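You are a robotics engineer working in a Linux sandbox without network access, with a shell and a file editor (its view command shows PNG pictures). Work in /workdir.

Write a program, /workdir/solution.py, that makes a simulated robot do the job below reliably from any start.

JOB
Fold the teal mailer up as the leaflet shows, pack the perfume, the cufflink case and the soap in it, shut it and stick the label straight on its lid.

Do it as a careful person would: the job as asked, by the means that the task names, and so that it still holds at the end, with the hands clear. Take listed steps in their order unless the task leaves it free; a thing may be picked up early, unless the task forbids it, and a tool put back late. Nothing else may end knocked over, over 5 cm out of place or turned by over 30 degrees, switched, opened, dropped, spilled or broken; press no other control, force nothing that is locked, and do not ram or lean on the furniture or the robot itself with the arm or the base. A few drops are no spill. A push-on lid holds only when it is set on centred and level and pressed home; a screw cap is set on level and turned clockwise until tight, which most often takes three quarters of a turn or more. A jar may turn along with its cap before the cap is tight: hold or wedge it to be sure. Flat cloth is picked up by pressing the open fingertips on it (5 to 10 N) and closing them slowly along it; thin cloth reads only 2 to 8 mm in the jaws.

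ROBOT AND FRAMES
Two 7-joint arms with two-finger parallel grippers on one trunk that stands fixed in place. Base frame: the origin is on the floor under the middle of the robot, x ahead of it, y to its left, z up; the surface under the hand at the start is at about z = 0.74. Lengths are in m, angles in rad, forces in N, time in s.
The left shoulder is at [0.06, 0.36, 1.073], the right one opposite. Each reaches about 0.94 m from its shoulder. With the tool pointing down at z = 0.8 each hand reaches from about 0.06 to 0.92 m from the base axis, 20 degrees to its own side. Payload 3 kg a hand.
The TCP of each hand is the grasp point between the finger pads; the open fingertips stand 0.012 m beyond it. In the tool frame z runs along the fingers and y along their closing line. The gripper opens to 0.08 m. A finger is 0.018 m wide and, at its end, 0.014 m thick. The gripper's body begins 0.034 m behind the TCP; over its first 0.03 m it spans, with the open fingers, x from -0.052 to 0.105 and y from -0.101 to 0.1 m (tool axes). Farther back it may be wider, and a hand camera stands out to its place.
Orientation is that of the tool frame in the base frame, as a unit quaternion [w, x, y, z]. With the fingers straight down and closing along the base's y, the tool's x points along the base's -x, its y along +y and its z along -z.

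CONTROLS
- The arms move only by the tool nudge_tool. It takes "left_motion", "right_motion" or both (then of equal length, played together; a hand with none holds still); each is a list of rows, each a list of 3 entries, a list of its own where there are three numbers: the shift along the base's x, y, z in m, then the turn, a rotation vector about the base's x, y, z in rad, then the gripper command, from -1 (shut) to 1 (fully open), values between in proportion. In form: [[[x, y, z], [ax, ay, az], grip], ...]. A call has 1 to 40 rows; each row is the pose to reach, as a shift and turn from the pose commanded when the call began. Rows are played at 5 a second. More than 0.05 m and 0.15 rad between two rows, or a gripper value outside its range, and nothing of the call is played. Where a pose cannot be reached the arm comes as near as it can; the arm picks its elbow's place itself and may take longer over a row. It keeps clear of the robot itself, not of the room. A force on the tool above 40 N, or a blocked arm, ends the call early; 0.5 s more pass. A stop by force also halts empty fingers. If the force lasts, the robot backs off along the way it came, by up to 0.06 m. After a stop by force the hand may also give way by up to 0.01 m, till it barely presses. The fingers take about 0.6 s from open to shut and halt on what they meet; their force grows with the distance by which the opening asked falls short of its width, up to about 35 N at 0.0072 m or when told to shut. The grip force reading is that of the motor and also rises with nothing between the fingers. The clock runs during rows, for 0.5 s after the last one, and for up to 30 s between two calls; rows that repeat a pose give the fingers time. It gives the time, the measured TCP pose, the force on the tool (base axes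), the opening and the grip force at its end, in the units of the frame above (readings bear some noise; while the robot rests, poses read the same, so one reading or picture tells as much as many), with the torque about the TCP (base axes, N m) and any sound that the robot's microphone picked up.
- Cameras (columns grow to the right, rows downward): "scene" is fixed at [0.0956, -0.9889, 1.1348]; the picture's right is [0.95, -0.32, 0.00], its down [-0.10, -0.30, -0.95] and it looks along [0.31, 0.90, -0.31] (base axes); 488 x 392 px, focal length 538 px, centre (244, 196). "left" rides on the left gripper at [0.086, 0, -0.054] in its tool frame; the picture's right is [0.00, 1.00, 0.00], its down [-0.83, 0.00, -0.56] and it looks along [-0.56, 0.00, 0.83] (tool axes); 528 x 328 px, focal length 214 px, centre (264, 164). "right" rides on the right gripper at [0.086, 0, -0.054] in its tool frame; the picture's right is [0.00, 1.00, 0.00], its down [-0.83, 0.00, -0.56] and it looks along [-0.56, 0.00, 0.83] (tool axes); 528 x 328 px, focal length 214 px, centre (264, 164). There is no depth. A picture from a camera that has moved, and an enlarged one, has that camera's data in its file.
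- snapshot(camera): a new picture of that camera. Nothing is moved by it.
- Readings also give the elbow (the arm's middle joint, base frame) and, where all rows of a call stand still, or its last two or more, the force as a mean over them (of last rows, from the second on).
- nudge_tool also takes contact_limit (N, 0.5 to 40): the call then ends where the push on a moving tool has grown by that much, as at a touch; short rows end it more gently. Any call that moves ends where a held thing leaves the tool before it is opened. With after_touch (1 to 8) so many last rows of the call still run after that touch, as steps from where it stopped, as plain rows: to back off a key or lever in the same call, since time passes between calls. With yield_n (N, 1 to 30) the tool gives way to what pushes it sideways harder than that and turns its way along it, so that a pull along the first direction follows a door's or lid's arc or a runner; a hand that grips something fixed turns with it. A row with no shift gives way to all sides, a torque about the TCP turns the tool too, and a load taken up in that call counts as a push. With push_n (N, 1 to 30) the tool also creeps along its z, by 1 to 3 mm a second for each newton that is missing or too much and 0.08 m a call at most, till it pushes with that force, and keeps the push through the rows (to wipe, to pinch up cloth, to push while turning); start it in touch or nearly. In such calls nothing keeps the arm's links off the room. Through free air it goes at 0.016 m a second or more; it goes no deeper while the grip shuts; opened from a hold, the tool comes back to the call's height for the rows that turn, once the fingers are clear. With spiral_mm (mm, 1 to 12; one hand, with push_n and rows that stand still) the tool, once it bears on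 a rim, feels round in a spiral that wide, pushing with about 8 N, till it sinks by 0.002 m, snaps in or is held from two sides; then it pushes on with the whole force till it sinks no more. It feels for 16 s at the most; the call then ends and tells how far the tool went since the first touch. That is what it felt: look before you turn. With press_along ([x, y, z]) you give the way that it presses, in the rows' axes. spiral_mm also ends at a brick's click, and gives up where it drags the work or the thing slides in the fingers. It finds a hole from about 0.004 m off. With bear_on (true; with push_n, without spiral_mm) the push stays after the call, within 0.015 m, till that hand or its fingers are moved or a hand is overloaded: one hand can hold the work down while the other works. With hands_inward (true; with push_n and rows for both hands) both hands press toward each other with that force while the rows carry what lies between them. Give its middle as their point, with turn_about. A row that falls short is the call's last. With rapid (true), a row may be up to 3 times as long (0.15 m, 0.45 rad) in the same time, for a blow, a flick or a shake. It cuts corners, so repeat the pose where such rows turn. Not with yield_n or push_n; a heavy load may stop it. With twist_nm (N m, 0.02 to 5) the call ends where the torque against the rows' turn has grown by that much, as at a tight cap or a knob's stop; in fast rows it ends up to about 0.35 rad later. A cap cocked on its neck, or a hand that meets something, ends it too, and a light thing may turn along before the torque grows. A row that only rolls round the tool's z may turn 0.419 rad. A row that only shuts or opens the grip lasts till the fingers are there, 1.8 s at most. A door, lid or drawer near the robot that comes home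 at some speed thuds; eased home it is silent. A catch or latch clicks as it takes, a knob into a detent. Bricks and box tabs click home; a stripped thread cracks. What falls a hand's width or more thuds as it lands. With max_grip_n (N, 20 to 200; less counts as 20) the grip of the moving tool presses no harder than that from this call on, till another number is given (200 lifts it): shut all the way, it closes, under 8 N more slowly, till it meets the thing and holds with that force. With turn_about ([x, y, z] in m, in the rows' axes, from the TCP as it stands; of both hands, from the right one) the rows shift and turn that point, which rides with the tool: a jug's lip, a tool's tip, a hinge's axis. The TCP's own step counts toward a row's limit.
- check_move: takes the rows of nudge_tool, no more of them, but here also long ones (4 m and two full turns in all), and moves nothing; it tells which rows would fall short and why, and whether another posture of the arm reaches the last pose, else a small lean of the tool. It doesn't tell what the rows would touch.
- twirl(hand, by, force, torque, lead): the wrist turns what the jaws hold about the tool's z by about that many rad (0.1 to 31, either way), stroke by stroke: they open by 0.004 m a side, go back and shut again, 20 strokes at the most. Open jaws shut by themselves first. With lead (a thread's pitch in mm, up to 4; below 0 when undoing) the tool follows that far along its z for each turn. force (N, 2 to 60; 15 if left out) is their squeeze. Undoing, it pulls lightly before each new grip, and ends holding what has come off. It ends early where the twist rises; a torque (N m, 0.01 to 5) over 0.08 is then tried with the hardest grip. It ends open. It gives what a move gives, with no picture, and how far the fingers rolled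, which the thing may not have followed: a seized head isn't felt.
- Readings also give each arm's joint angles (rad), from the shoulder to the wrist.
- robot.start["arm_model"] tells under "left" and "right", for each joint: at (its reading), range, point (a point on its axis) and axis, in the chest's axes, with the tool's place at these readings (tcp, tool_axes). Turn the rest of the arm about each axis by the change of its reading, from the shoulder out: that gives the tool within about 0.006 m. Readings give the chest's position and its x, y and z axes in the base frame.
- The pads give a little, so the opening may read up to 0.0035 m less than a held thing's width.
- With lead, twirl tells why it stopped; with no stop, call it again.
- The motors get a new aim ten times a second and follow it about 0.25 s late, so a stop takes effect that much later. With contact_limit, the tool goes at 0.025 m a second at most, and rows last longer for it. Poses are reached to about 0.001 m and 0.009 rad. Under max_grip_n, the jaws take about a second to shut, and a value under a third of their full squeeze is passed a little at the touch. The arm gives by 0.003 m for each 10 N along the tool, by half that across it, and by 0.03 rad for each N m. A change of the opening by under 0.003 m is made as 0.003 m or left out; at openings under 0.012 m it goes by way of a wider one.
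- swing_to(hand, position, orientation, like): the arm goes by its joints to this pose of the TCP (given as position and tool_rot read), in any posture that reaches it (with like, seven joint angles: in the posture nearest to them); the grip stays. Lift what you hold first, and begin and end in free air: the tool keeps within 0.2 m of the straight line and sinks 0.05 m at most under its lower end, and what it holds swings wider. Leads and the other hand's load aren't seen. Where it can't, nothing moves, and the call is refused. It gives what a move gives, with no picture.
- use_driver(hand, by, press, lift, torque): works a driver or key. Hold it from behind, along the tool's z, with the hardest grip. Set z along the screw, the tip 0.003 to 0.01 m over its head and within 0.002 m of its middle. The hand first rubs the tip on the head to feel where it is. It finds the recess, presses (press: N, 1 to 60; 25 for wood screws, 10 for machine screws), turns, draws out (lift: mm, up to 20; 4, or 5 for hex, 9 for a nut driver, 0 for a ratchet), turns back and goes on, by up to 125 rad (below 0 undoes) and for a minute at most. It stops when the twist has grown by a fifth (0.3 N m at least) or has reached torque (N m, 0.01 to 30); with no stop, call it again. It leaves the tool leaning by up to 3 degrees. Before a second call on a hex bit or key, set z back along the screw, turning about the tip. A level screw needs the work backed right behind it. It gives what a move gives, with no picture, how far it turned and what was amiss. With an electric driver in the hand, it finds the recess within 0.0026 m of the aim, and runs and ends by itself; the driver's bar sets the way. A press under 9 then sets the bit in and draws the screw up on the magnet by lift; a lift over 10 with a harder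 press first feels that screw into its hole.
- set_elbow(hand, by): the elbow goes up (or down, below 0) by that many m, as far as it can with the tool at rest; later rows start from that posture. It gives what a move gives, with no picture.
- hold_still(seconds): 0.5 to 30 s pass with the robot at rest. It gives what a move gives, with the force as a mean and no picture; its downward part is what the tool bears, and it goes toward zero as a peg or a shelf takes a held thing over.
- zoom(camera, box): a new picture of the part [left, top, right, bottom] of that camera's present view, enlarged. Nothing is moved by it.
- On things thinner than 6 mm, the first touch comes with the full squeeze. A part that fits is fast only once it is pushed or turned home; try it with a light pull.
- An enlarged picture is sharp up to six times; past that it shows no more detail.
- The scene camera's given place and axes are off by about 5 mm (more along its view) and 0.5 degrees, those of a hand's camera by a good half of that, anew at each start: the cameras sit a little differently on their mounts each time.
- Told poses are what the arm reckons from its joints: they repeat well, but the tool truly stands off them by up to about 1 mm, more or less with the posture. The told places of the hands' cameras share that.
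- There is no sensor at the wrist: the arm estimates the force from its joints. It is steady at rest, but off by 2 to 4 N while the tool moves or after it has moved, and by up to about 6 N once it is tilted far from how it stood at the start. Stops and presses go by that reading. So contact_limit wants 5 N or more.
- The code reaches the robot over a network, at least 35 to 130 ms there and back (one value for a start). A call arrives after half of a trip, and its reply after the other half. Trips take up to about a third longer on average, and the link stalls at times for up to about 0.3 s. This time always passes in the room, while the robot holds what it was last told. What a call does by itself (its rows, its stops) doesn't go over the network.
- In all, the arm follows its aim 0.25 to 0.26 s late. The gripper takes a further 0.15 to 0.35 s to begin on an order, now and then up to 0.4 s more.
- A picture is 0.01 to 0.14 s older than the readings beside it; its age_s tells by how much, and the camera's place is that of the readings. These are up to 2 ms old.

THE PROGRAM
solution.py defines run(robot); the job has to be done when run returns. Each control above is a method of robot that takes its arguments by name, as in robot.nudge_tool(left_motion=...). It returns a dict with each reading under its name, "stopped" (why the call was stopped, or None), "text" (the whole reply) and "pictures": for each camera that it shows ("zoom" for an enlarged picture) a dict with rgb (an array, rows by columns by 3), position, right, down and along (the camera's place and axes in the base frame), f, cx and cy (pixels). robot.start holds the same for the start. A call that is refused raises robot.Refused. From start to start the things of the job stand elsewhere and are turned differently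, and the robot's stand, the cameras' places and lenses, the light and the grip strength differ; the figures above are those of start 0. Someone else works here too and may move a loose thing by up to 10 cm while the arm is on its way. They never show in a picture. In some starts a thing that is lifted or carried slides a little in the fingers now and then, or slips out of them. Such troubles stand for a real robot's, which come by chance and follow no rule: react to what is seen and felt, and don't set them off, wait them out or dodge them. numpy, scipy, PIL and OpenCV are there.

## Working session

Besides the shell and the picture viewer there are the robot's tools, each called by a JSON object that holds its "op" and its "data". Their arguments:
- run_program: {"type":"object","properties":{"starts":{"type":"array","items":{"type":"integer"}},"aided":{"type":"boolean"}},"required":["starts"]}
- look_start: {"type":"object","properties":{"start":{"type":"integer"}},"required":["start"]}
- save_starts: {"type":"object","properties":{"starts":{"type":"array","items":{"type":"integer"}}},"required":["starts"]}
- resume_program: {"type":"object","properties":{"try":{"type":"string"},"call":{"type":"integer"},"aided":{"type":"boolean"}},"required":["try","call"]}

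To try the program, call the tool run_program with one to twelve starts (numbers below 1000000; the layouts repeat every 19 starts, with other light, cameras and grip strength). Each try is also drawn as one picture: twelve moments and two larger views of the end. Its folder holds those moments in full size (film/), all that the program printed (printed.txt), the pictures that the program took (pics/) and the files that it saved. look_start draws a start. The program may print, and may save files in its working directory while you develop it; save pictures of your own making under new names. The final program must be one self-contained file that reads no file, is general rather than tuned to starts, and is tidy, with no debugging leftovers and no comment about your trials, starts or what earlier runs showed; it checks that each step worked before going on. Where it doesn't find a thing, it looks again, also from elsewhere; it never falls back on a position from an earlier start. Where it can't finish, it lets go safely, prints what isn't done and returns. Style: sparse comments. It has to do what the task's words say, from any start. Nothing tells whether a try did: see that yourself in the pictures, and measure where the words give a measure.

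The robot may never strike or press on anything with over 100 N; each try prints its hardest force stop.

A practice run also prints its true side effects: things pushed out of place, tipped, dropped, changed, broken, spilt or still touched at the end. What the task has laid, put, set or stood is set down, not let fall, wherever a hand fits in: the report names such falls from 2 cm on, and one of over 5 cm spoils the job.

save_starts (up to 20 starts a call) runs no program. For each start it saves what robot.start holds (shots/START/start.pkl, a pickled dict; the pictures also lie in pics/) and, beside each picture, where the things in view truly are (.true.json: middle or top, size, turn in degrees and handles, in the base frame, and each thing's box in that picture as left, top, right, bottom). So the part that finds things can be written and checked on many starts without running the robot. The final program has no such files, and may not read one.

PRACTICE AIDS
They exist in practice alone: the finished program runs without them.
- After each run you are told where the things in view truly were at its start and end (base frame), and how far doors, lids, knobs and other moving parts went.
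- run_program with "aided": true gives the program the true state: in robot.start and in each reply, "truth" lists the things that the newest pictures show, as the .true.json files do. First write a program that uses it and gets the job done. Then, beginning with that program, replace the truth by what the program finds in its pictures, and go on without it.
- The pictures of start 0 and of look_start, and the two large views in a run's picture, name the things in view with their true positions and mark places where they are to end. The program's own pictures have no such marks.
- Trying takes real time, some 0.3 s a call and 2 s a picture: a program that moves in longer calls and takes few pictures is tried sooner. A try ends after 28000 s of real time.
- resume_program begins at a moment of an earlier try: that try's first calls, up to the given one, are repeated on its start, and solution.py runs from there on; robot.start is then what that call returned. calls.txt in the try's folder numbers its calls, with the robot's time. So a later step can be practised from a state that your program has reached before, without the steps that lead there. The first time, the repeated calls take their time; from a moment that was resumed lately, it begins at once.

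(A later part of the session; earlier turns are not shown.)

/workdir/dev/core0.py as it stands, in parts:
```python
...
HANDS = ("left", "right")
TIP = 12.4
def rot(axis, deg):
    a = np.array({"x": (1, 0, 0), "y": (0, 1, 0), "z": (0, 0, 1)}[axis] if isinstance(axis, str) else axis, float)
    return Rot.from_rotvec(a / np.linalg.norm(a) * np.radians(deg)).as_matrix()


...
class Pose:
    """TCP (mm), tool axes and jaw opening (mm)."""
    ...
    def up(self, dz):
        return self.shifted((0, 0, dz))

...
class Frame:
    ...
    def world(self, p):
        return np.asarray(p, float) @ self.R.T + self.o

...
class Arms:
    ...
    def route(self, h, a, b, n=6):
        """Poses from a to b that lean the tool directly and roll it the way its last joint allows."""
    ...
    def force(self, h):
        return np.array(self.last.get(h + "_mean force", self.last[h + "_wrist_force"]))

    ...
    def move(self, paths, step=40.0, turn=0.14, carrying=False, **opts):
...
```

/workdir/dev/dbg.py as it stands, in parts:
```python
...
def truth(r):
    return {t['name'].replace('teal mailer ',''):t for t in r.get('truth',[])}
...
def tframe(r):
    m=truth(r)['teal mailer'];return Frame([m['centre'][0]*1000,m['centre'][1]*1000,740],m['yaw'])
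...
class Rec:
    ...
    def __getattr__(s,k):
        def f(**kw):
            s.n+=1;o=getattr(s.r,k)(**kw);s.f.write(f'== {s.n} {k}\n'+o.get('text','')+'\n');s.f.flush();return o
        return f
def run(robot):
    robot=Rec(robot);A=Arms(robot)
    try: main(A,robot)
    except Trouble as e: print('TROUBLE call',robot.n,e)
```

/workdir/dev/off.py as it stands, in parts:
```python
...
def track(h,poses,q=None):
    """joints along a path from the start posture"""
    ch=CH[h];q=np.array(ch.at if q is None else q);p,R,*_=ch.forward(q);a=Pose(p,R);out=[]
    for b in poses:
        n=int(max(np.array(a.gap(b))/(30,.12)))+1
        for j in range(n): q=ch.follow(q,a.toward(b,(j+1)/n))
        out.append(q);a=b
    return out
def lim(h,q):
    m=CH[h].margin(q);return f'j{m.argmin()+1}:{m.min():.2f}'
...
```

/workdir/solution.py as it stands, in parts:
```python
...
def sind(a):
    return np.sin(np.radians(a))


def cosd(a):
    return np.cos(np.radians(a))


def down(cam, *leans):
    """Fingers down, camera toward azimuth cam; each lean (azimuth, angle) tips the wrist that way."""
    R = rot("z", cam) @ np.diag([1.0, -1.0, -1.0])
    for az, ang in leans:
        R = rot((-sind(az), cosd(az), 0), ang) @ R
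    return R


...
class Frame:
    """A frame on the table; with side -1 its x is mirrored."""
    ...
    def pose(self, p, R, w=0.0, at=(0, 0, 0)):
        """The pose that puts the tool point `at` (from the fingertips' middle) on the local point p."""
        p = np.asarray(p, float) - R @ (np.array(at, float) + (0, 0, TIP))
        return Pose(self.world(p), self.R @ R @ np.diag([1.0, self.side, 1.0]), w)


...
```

View /tmp/m.png

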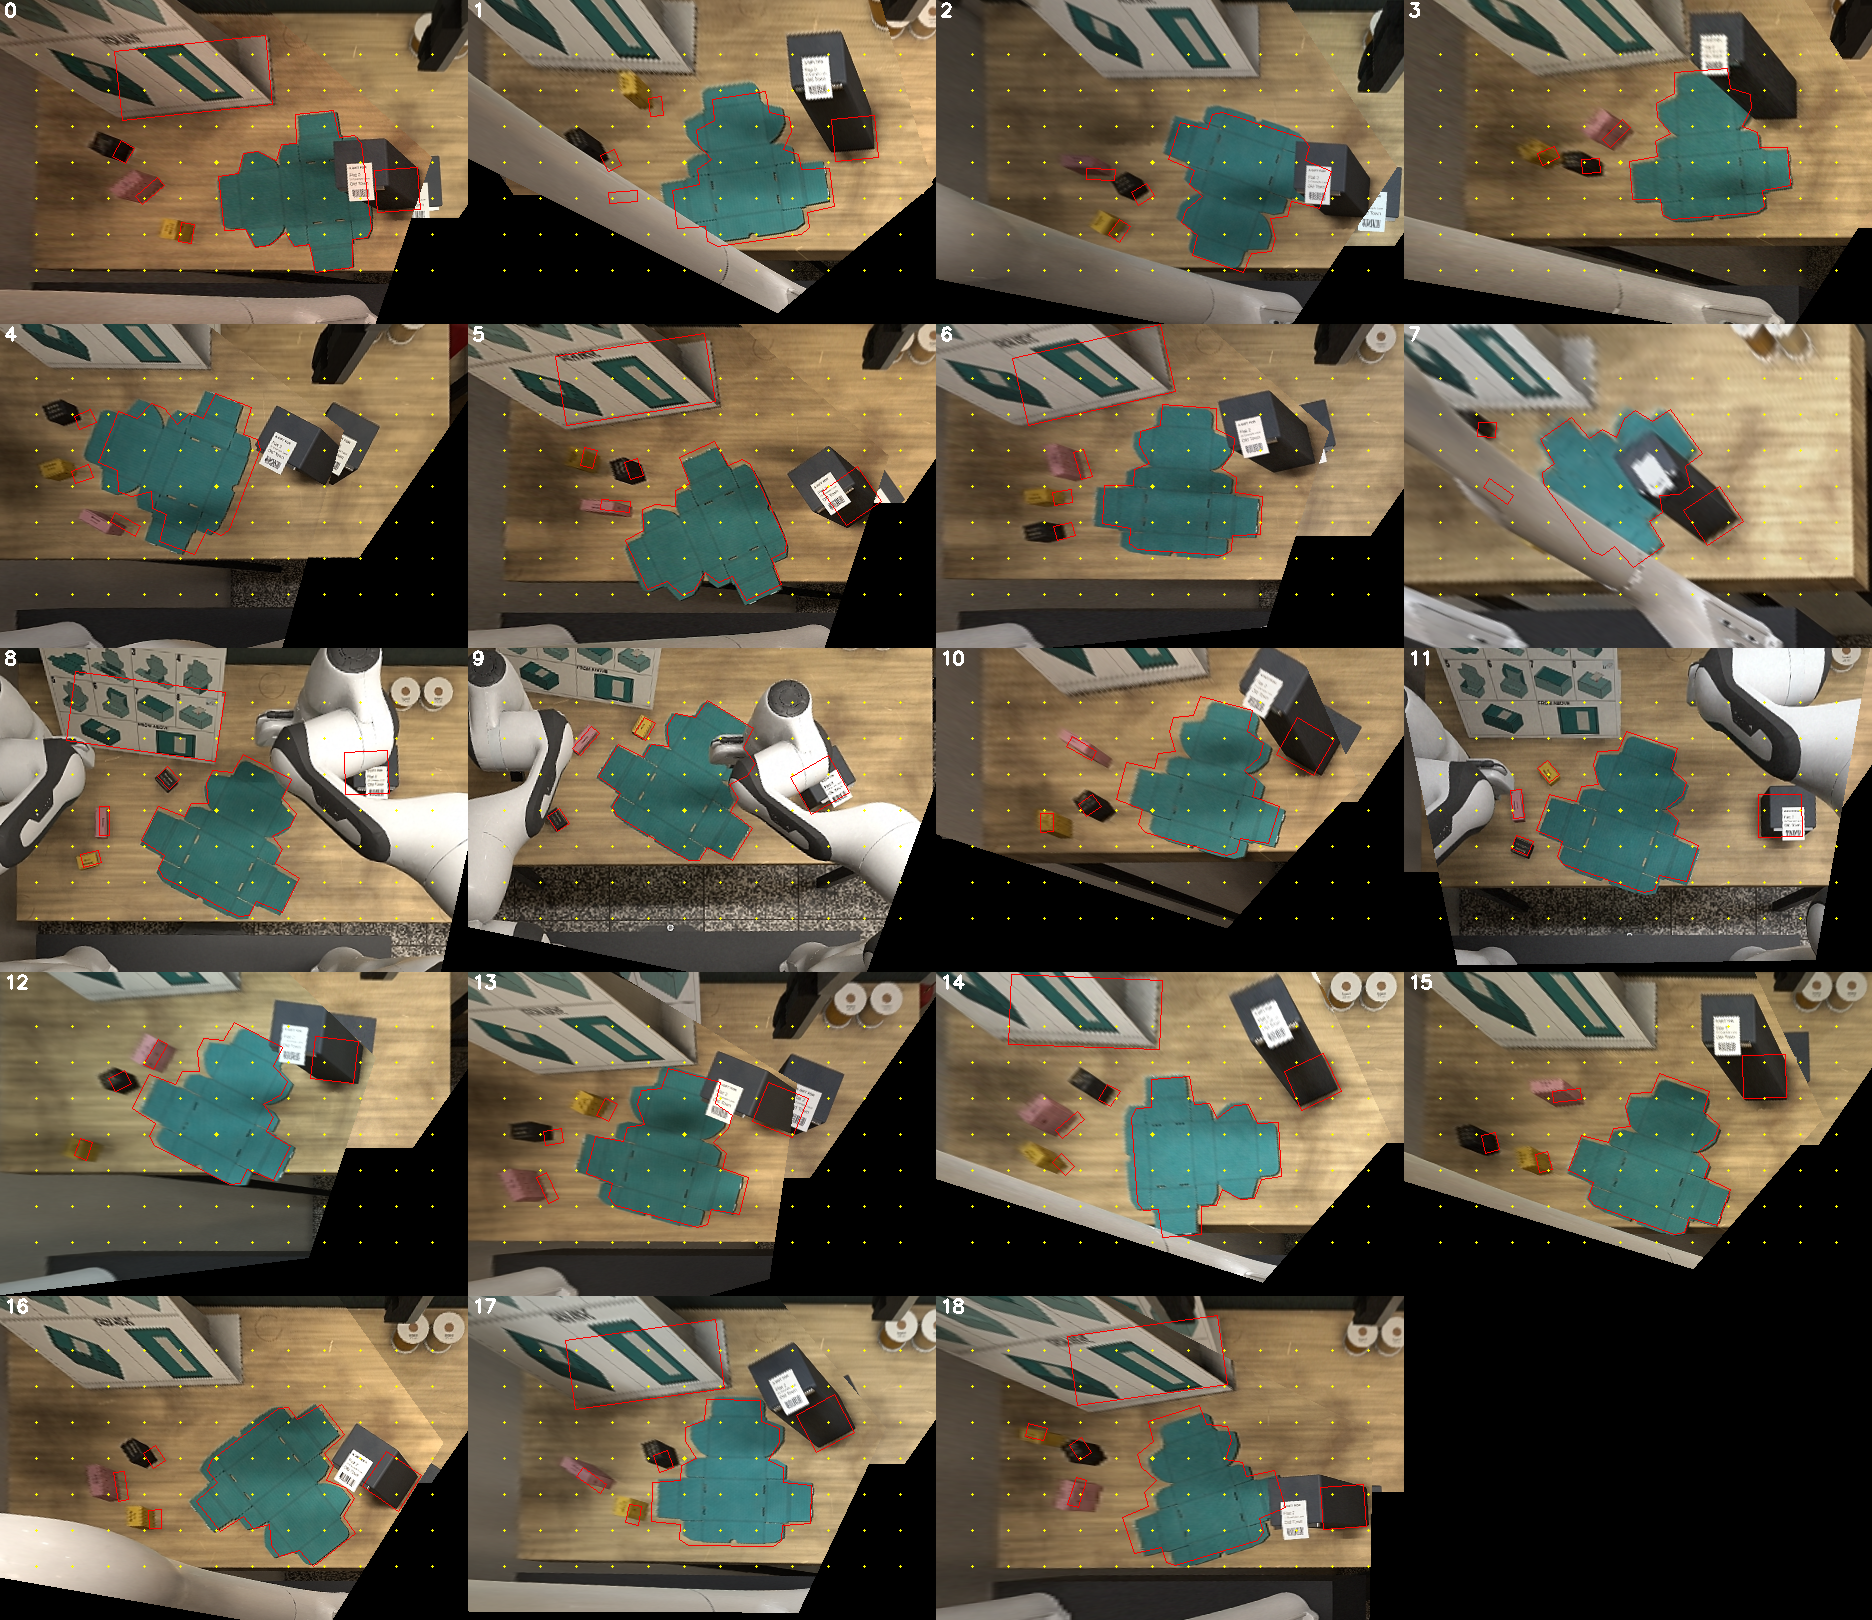

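```bash
cd /workdir; ./py - <<'E'
import pickle,numpy as np
from core0 import *
np.set_printoptions(precision=2,suppress=True,linewidth=200)
for s in range(19):
    st=pickle.load(open(f'shots/{s}/start.pkl','rb'))
    P=st['pictures']
    print(s,np.round(np.array(st['left_position'])*1000),np.round(np.array(st['right_position'])*1000),np.array(st['left_tool_rot']),np.array(st['right_tool_rot']),st['chest position'][2],[(P[c]['rgb'].shape[:2],round(P[c]['f'])) for c in ('left','right')],end=' ')
    for h in HANDS[:1]:
        w,x,y,z=st[h+'_tool_rot'];R=Rot.from_quat([x,y,z,w]).as_matrix()
        print(np.round((np.array(P[h]['position'])-st[h+'_position'])@R*1000),np.array(P[h]['along'])@R,np.array(P[h]['right'])@R)
print(st['arm_model']['left']['range'],st['arm_model']['right']['range']);print(P['left'].keys(),st.keys())
E
```

```text
0 [ 640.   30. 1079.] [ 451. -362. 1003.] [ 0.  0.  1. -0.] [0. 0. 1. 0.] 1.0729 [((328, 528), 214), ((328, 528), 214)] [ 87.  -1. -56.] [-0.56 -0.    0.83] [-0.  1.  0.]
1 [ 518.  106. 1059.] [ 519. -312. 1044.] [ 0. -0.  1.  0.] [0. 0. 1. 0.] 1.073 [((328, 528), 214), ((328, 528), 214)] [ 86.   0. -55.] [-0.56  0.    0.83] [ 0.  1. -0.]
2 [517. -10. 976.] [ 374. -354. 1012.] [0. 0. 1. 0.] [0. 0. 1. 0.] 1.0728 [((328, 528), 214), ((328, 528), 214)] [ 87.  -0. -56.] [-0.56  0.    0.83] [ 0.  1. -0.]
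3 [ 552.  112. 1000.] [ 424. -357. 1039.] [0. 0. 1. 0.] [-0.  0.  1.  0.] 1.073 [((328, 528), 214), ((328, 528), 214)] [ 84.  -0. -53.] [-0.56 -0.    0.83] [-0.  1.  0.]
4 [551. 381. 976.] [ 409.  -37. 1053.] [0. 0. 1. 0.] [0. 0. 1. 0.] 1.073 [((328, 528), 214), ((328, 528), 214)] [ 86.   0. -56.] [-0.56  0.    0.83] [-0.  1. -0.]
5 [527. 209. 984.] [ 557. -320.  984.] [0. 0. 1. 0.] [0. 0. 1. 0.] 1.0732 [((328, 528), 214), ((328, 528), 214)] [ 86.  -0. -56.] [-0.56  0.    0.83] [ 0.  1. -0.]
6 [526. 225. 983.] [ 471. -222. 1077.] [0. 0. 1. 0.] [0. 0. 1. 0.] 1.073 [((328, 528), 214), ((328, 528), 214)] [ 86.   0. -56.] [-0.56  0.    0.83] [ 0.  1. -0.]
7 [ 477.  287. 1039.] [ 552. -122. 1036.] [0. 0. 1. 0.] [0. 0. 1. 0.] 1.0729 [((328, 528), 214), ((328, 528), 214)] [ 86.   0. -56.] [-0.56 -0.    0.83] [0. 1. 0.]
8 [ 522.  347. 1005.] [ 549. -170. 1051.] [0. 0. 1. 0.] [0. 0. 1. 0.] 1.073 [((328, 528), 214), ((328, 528), 214)] [ 86.  -0. -55.] [-0.56  0.    0.83] [0. 1. 0.]
9 [ 553.  362. 1067.] [ 517. -130. 1039.] [0. 0. 1. 0.] [0. 0. 1. 0.] 1.073 [((328, 528), 214), ((328, 528), 214)] [ 86.  -0. -56.] [-0.56 -0.    0.83] [-0.  1. -0.]
10 [ 526.  239. 1035.] [ 630. -226. 1038.] [0. 0. 1. 0.] [0. 0. 1. 0.] 1.073 [((328, 528), 214), ((328, 528), 214)] [ 87.  -0. -56.] [-0.56 -0.    0.83] [0. 1. 0.]
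11 [ 434.  297. 1011.] [ 581. -237. 1049.] [-0.  0.  1.  0.] [ 0.  0.  1. -0.] 1.0732 [((328, 528), 214), ((328, 528), 214)] [ 86.   0. -56.] [-0.56  0.    0.83] [-0.  1. -0.]
12 [ 479.  312. 1079.] [ 570. -191. 1048.] [0. 0. 1. 0.] [0. 0. 1. 0.] 1.0729 [((328, 528), 214), ((328, 528), 214)] [ 86.  -0. -56.] [-0.56 -0.    0.83] [-0.  1.  0.]
13 [ 525.  373. 1000.] [482. -59. 982.] [0. 0. 1. 0.] [0. 0. 1. 0.] 1.0731 [((328, 528), 214), ((328, 528), 214)] [ 86.   0. -56.] [-0.56 -0.    0.83] [0. 1. 0.]
14 [ 557.  207. 1040.] [ 584. -334. 1062.] [0. 0. 1. 0.] [0. 0. 1. 0.] 1.0731 [((328, 528), 214), ((328, 528), 214)] [ 87.   0. -56.] [-0.56  0.    0.83] [-0.  1. -0.]
15 [ 514.  226. 1066.] [ 575. -230. 1013.] [0. 0. 1. 0.] [0. 0. 1. 0.] 1.0728 [((328, 528), 214), ((328, 528), 214)] [ 86.   0. -56.] [-0.56  0.    0.83] [0. 1. 0.]
16 [ 519.  198. 1060.] [ 538. -263. 1027.] [0. 0. 1. 0.] [0. 0. 1. 0.] 1.073 [((328, 528), 214), ((328, 528), 214)] [ 86.   0. -55.] [-0.56 -0.    0.83] [-0.  1.  0.]
17 [578. 144. 978.] [ 586. -320.  985.] [0. 0. 1. 0.] [0. 0. 1. 0.] 1.0729 [((328, 528), 214), ((328, 528), 214)] [ 86.   0. -56.] [-0.56  0.    0.83] [ 0.  1. -0.]
18 [ 653.  182. 1028.] [ 517. -340. 1076.] [0. 0. 1. 0.] [0. 0. 1. 0.] 1.073 [((328, 528), 214), ((328, 528), 214)] [ 86.  -1. -56.] [-0.56  0.    0.83] [ 0.  1. -0.]
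[[-2.86234, 2.86234], [-1.72788, 1.72788], [-2.86234, 2.86234], [0.10472, 3.03687], [-2.86234, 2.86234], [-0.57596, 3.12414], [-3.64774, 2.07694]] [[-2.86234, 2.86234], [-1.72788, 1.72788], [-2.86234, 2.86234], [0.10472, 3.03687], [-2.86234, 2.86234], [-0.57596, 3.12414], [-3.64774, 2.07694]]
dict_keys(['position', 'right', 'down', 'along', 'f', 'cx', 'cy', 'age_s', 'rgb']) dict_keys(['stopped', 'text', 'time_s', 'left_position', 'left_tool_rot', 'left_wrist_force', 'left_ft_torque', 'left_width', 'left_grasp_force', 'left_joint angles', 'left_elbow', 'right_position', 'right_tool_rot', 'right_wrist_force', 'right_ft_torque', 'right_width', 'right_grasp_force', 'right_joint angles', 'right_elbow', 'chest position', 'chest axes', 'pictures', 'arm_model'])
```

```bash
cd /workdir; sed -n '/^def main/,$p' runs/042_start6/solution.py;  ./py - <<'E'
from off import *
np.set_printoptions(precision=2,suppress=True,linewidth=200)
for h,s in(('left',-1),('right',1)):
  for cx in (370,520):
    F=Frame((cx,0,740),-90,s)
    for az in(-35,35):
      print(h,cx,az,[ (cam,round(track(h,[F.pose((200,0,250),down(-90)),F.pose((100*cosd(az),100*sind(az),3),down(cam,(az,20)))])[-1][6],2).item(),lim(h,track(h,[F.pose((200,0,250),down(-90)),F.pose((100*cosd(az),100*sind(az),3),down(cam,(az,20)))])[-1])) for cam in(-170,-90,-45,0,35)])
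E
```

```text
def main(A,robot):
    back1(A,see(A,-1));print('CALL',robot.n)
    front(A,see(A,-1));print('CALL',robot.n)
    back2(A,see(A,-1));print('CALL',robot.n)
left 370 -35 [(-170, -0.42, 'j5:0.11'), (-90, -1.59, 'j5:0.26'), (-45, -0.82, 'j6:-0.13'), (0, -0.89, 'j6:0.01'), (35, -0.77, 'j6:-0.07')]
left 370 35 [(-170, 1.4, 'j4:0.60'), (-90, -0.05, 'j4:0.61'), (-45, -0.88, 'j4:0.62'), (0, -1.7, 'j4:0.62'), (35, -2.35, 'j4:0.63')]
left 520 -35 [(-170, 1.18, 'j6:0.29'), (-90, 0.23, 'j6:0.31'), (-45, -0.29, 'j6:0.31'), (0, -0.77, 'j6:0.31'), (35, -1.08, 'j6:0.30')]
left 520 35 [(-170, 1.46, 'j7:0.62'), (-90, 0.14, 'j2:1.01'), (-45, -0.6, 'j2:1.00'), (0, -1.33, 'j2:0.98'), (35, -1.9, 'j2:0.97')]
right 370 -35 [(-170, -0.37, 'j5:0.14'), (-90, -1.59, 'j5:0.26'), (-45, -0.62, 'j6:-0.06'), (0, -0.83, 'j6:0.01'), (35, 0.69, 'j5:0.41')]
right 370 35 [(-170, 1.31, 'j4:0.62'), (-90, -0.14, 'j4:0.63'), (-45, -0.96, 'j4:0.63'), (0, -1.78, 'j4:0.64'), (35, -2.42, 'j4:0.65')]
right 520 -35 [(-170, 0.98, 'j6:0.27'), (-90, 0.07, 'j6:0.31'), (-45, -0.44, 'j6:0.31'), (0, -0.91, 'j6:0.31'), (35, -1.22, 'j6:0.30')]
right 520 35 [(-170, 1.4, 'j7:0.68'), (-90, 0.07, 'j2:1.03'), (-45, -0.67, 'j2:1.02'), (0, -1.41, 'j2:1.01'), (35, -1.98, 'j2:1.00')]
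```

```bash
cd /workdir; python3 - <<'E'
s=open('dev/dbg.py').read()
s=s.replace("""s.f.flush();return o
""","""s.f.flush()
            if k=='snapshot':
                import pickle;pickle.dump((getattr(s,'tag',''),kw['camera'],dict(o)),open(f'shot{s.n:03d}.pkl','wb'))
            return o
""").replace("s.n=0;","s.n=0;s.tag='';")
open('dev/dbg.py','w').write(s)
E
cat > dev/e9.py <<'E'
SIDE={'left':-1,'right':1}
def both(A,f,tag):
    A.move({h:A.route(h,A.cmd[h],f(s)) for h,s in SIDE.items()})
    A.robot.tag=tag;T={}
    for h in HANDS: T.update(truth(A.robot.snapshot(camera=h)))
    return T
def stroke(A,d,turn,by,v,w=0):
    F=tframe(A.last);c=F.world((0,15,0))
    G=lambda s,t:Pose(c+np.r_[d,0]*t+rot('z',turn*(t-.5))@(0,-s*105,3+TIP),down(-90*s),w)
    A.move({h:A.route(h,A.cmd[h],G(s,0).up(40)) for h,s in SIDE.items()})
    A.move({h:[G(s,0).up(z) for z in(20,10,4,1.5,0,-by)] for h,s in SIDE.items()});f=[A.force(h)[2] for h in HANDS]
    L=np.linalg.norm(d)+abs(turn)*1.8;n=int(L/v*5)+6
    u=np.cumsum(np.minimum(1,np.minimum(np.arange(1,n+1),np.arange(n,0,-1)*2)/8));u/=u[-1]
    try: A.move({h:[G(s,t).up(-by) for t in u] for h,s in SIDE.items()})
    except Trouble as e: print(str(e)[:90])
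    A.move({h:A.cmd[h].up(30) for h in HANDS});E=tframe(A.last)
    print(d,turn,by,v,w,np.round(f),'->',np.round(E.world((0,15,0))-c)[:2],(E.yaw-F.yaw+180)%360-180)
def main(A,robot):
    T=both(A,lambda s:Frame((0,0,740),-90,s).pose((230,450,350),down(-90,(90,18)),80),'v1')
    m=T['teal mailer'];F=Frame([m['centre'][0]*1000,m['centre'][1]*1000,740],m['yaw']);c=F.world((0,55,0))
    both(A,lambda s:Frame(c,-90,s).pose((170,-30,270),down(15),80),'v2')
    both(A,lambda s:Frame(c,-90,s).pose((150,-40,190),down(-35),80),'v3')
    A.move({h:A.cmd[h].up(60) for h in HANDS})
    t=T['label'];L=Frame([t['centre'][0]*1000,t['centre'][1]*1000,740],t['yaw'])
    A.move({'right':A.route('right',A.cmd['right'],L.pose((0,20,190),down(-90),80))});robot.tag='label';robot.snapshot(camera='right')
    for n in('perfume','soap','cufflink case'):
        t=T[n];G=Frame([t['centre'][0]*1000,t['centre'][1]*1000,740],(t['yaw']-70)%180+70)
        A.move({'left':A.route('left',A.cmd['left'],G.pose((0,0,110),down(0),80))});robot.tag=n;robot.snapshot(camera='left')
    both(A,lambda s:Frame(c,-90,s).pose((150,-40,190),down(0),80),'v4')
    stroke(A,(0,60),0,3.5,30)
    stroke(A,(0,0),50,3.5,30)
    stroke(A,(0,0),-50,2.5,45,30)
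    stroke(A,(0,-50),0,2.5,45,30)
E
./mk dev/e9.py
```

```text
(no output)
```

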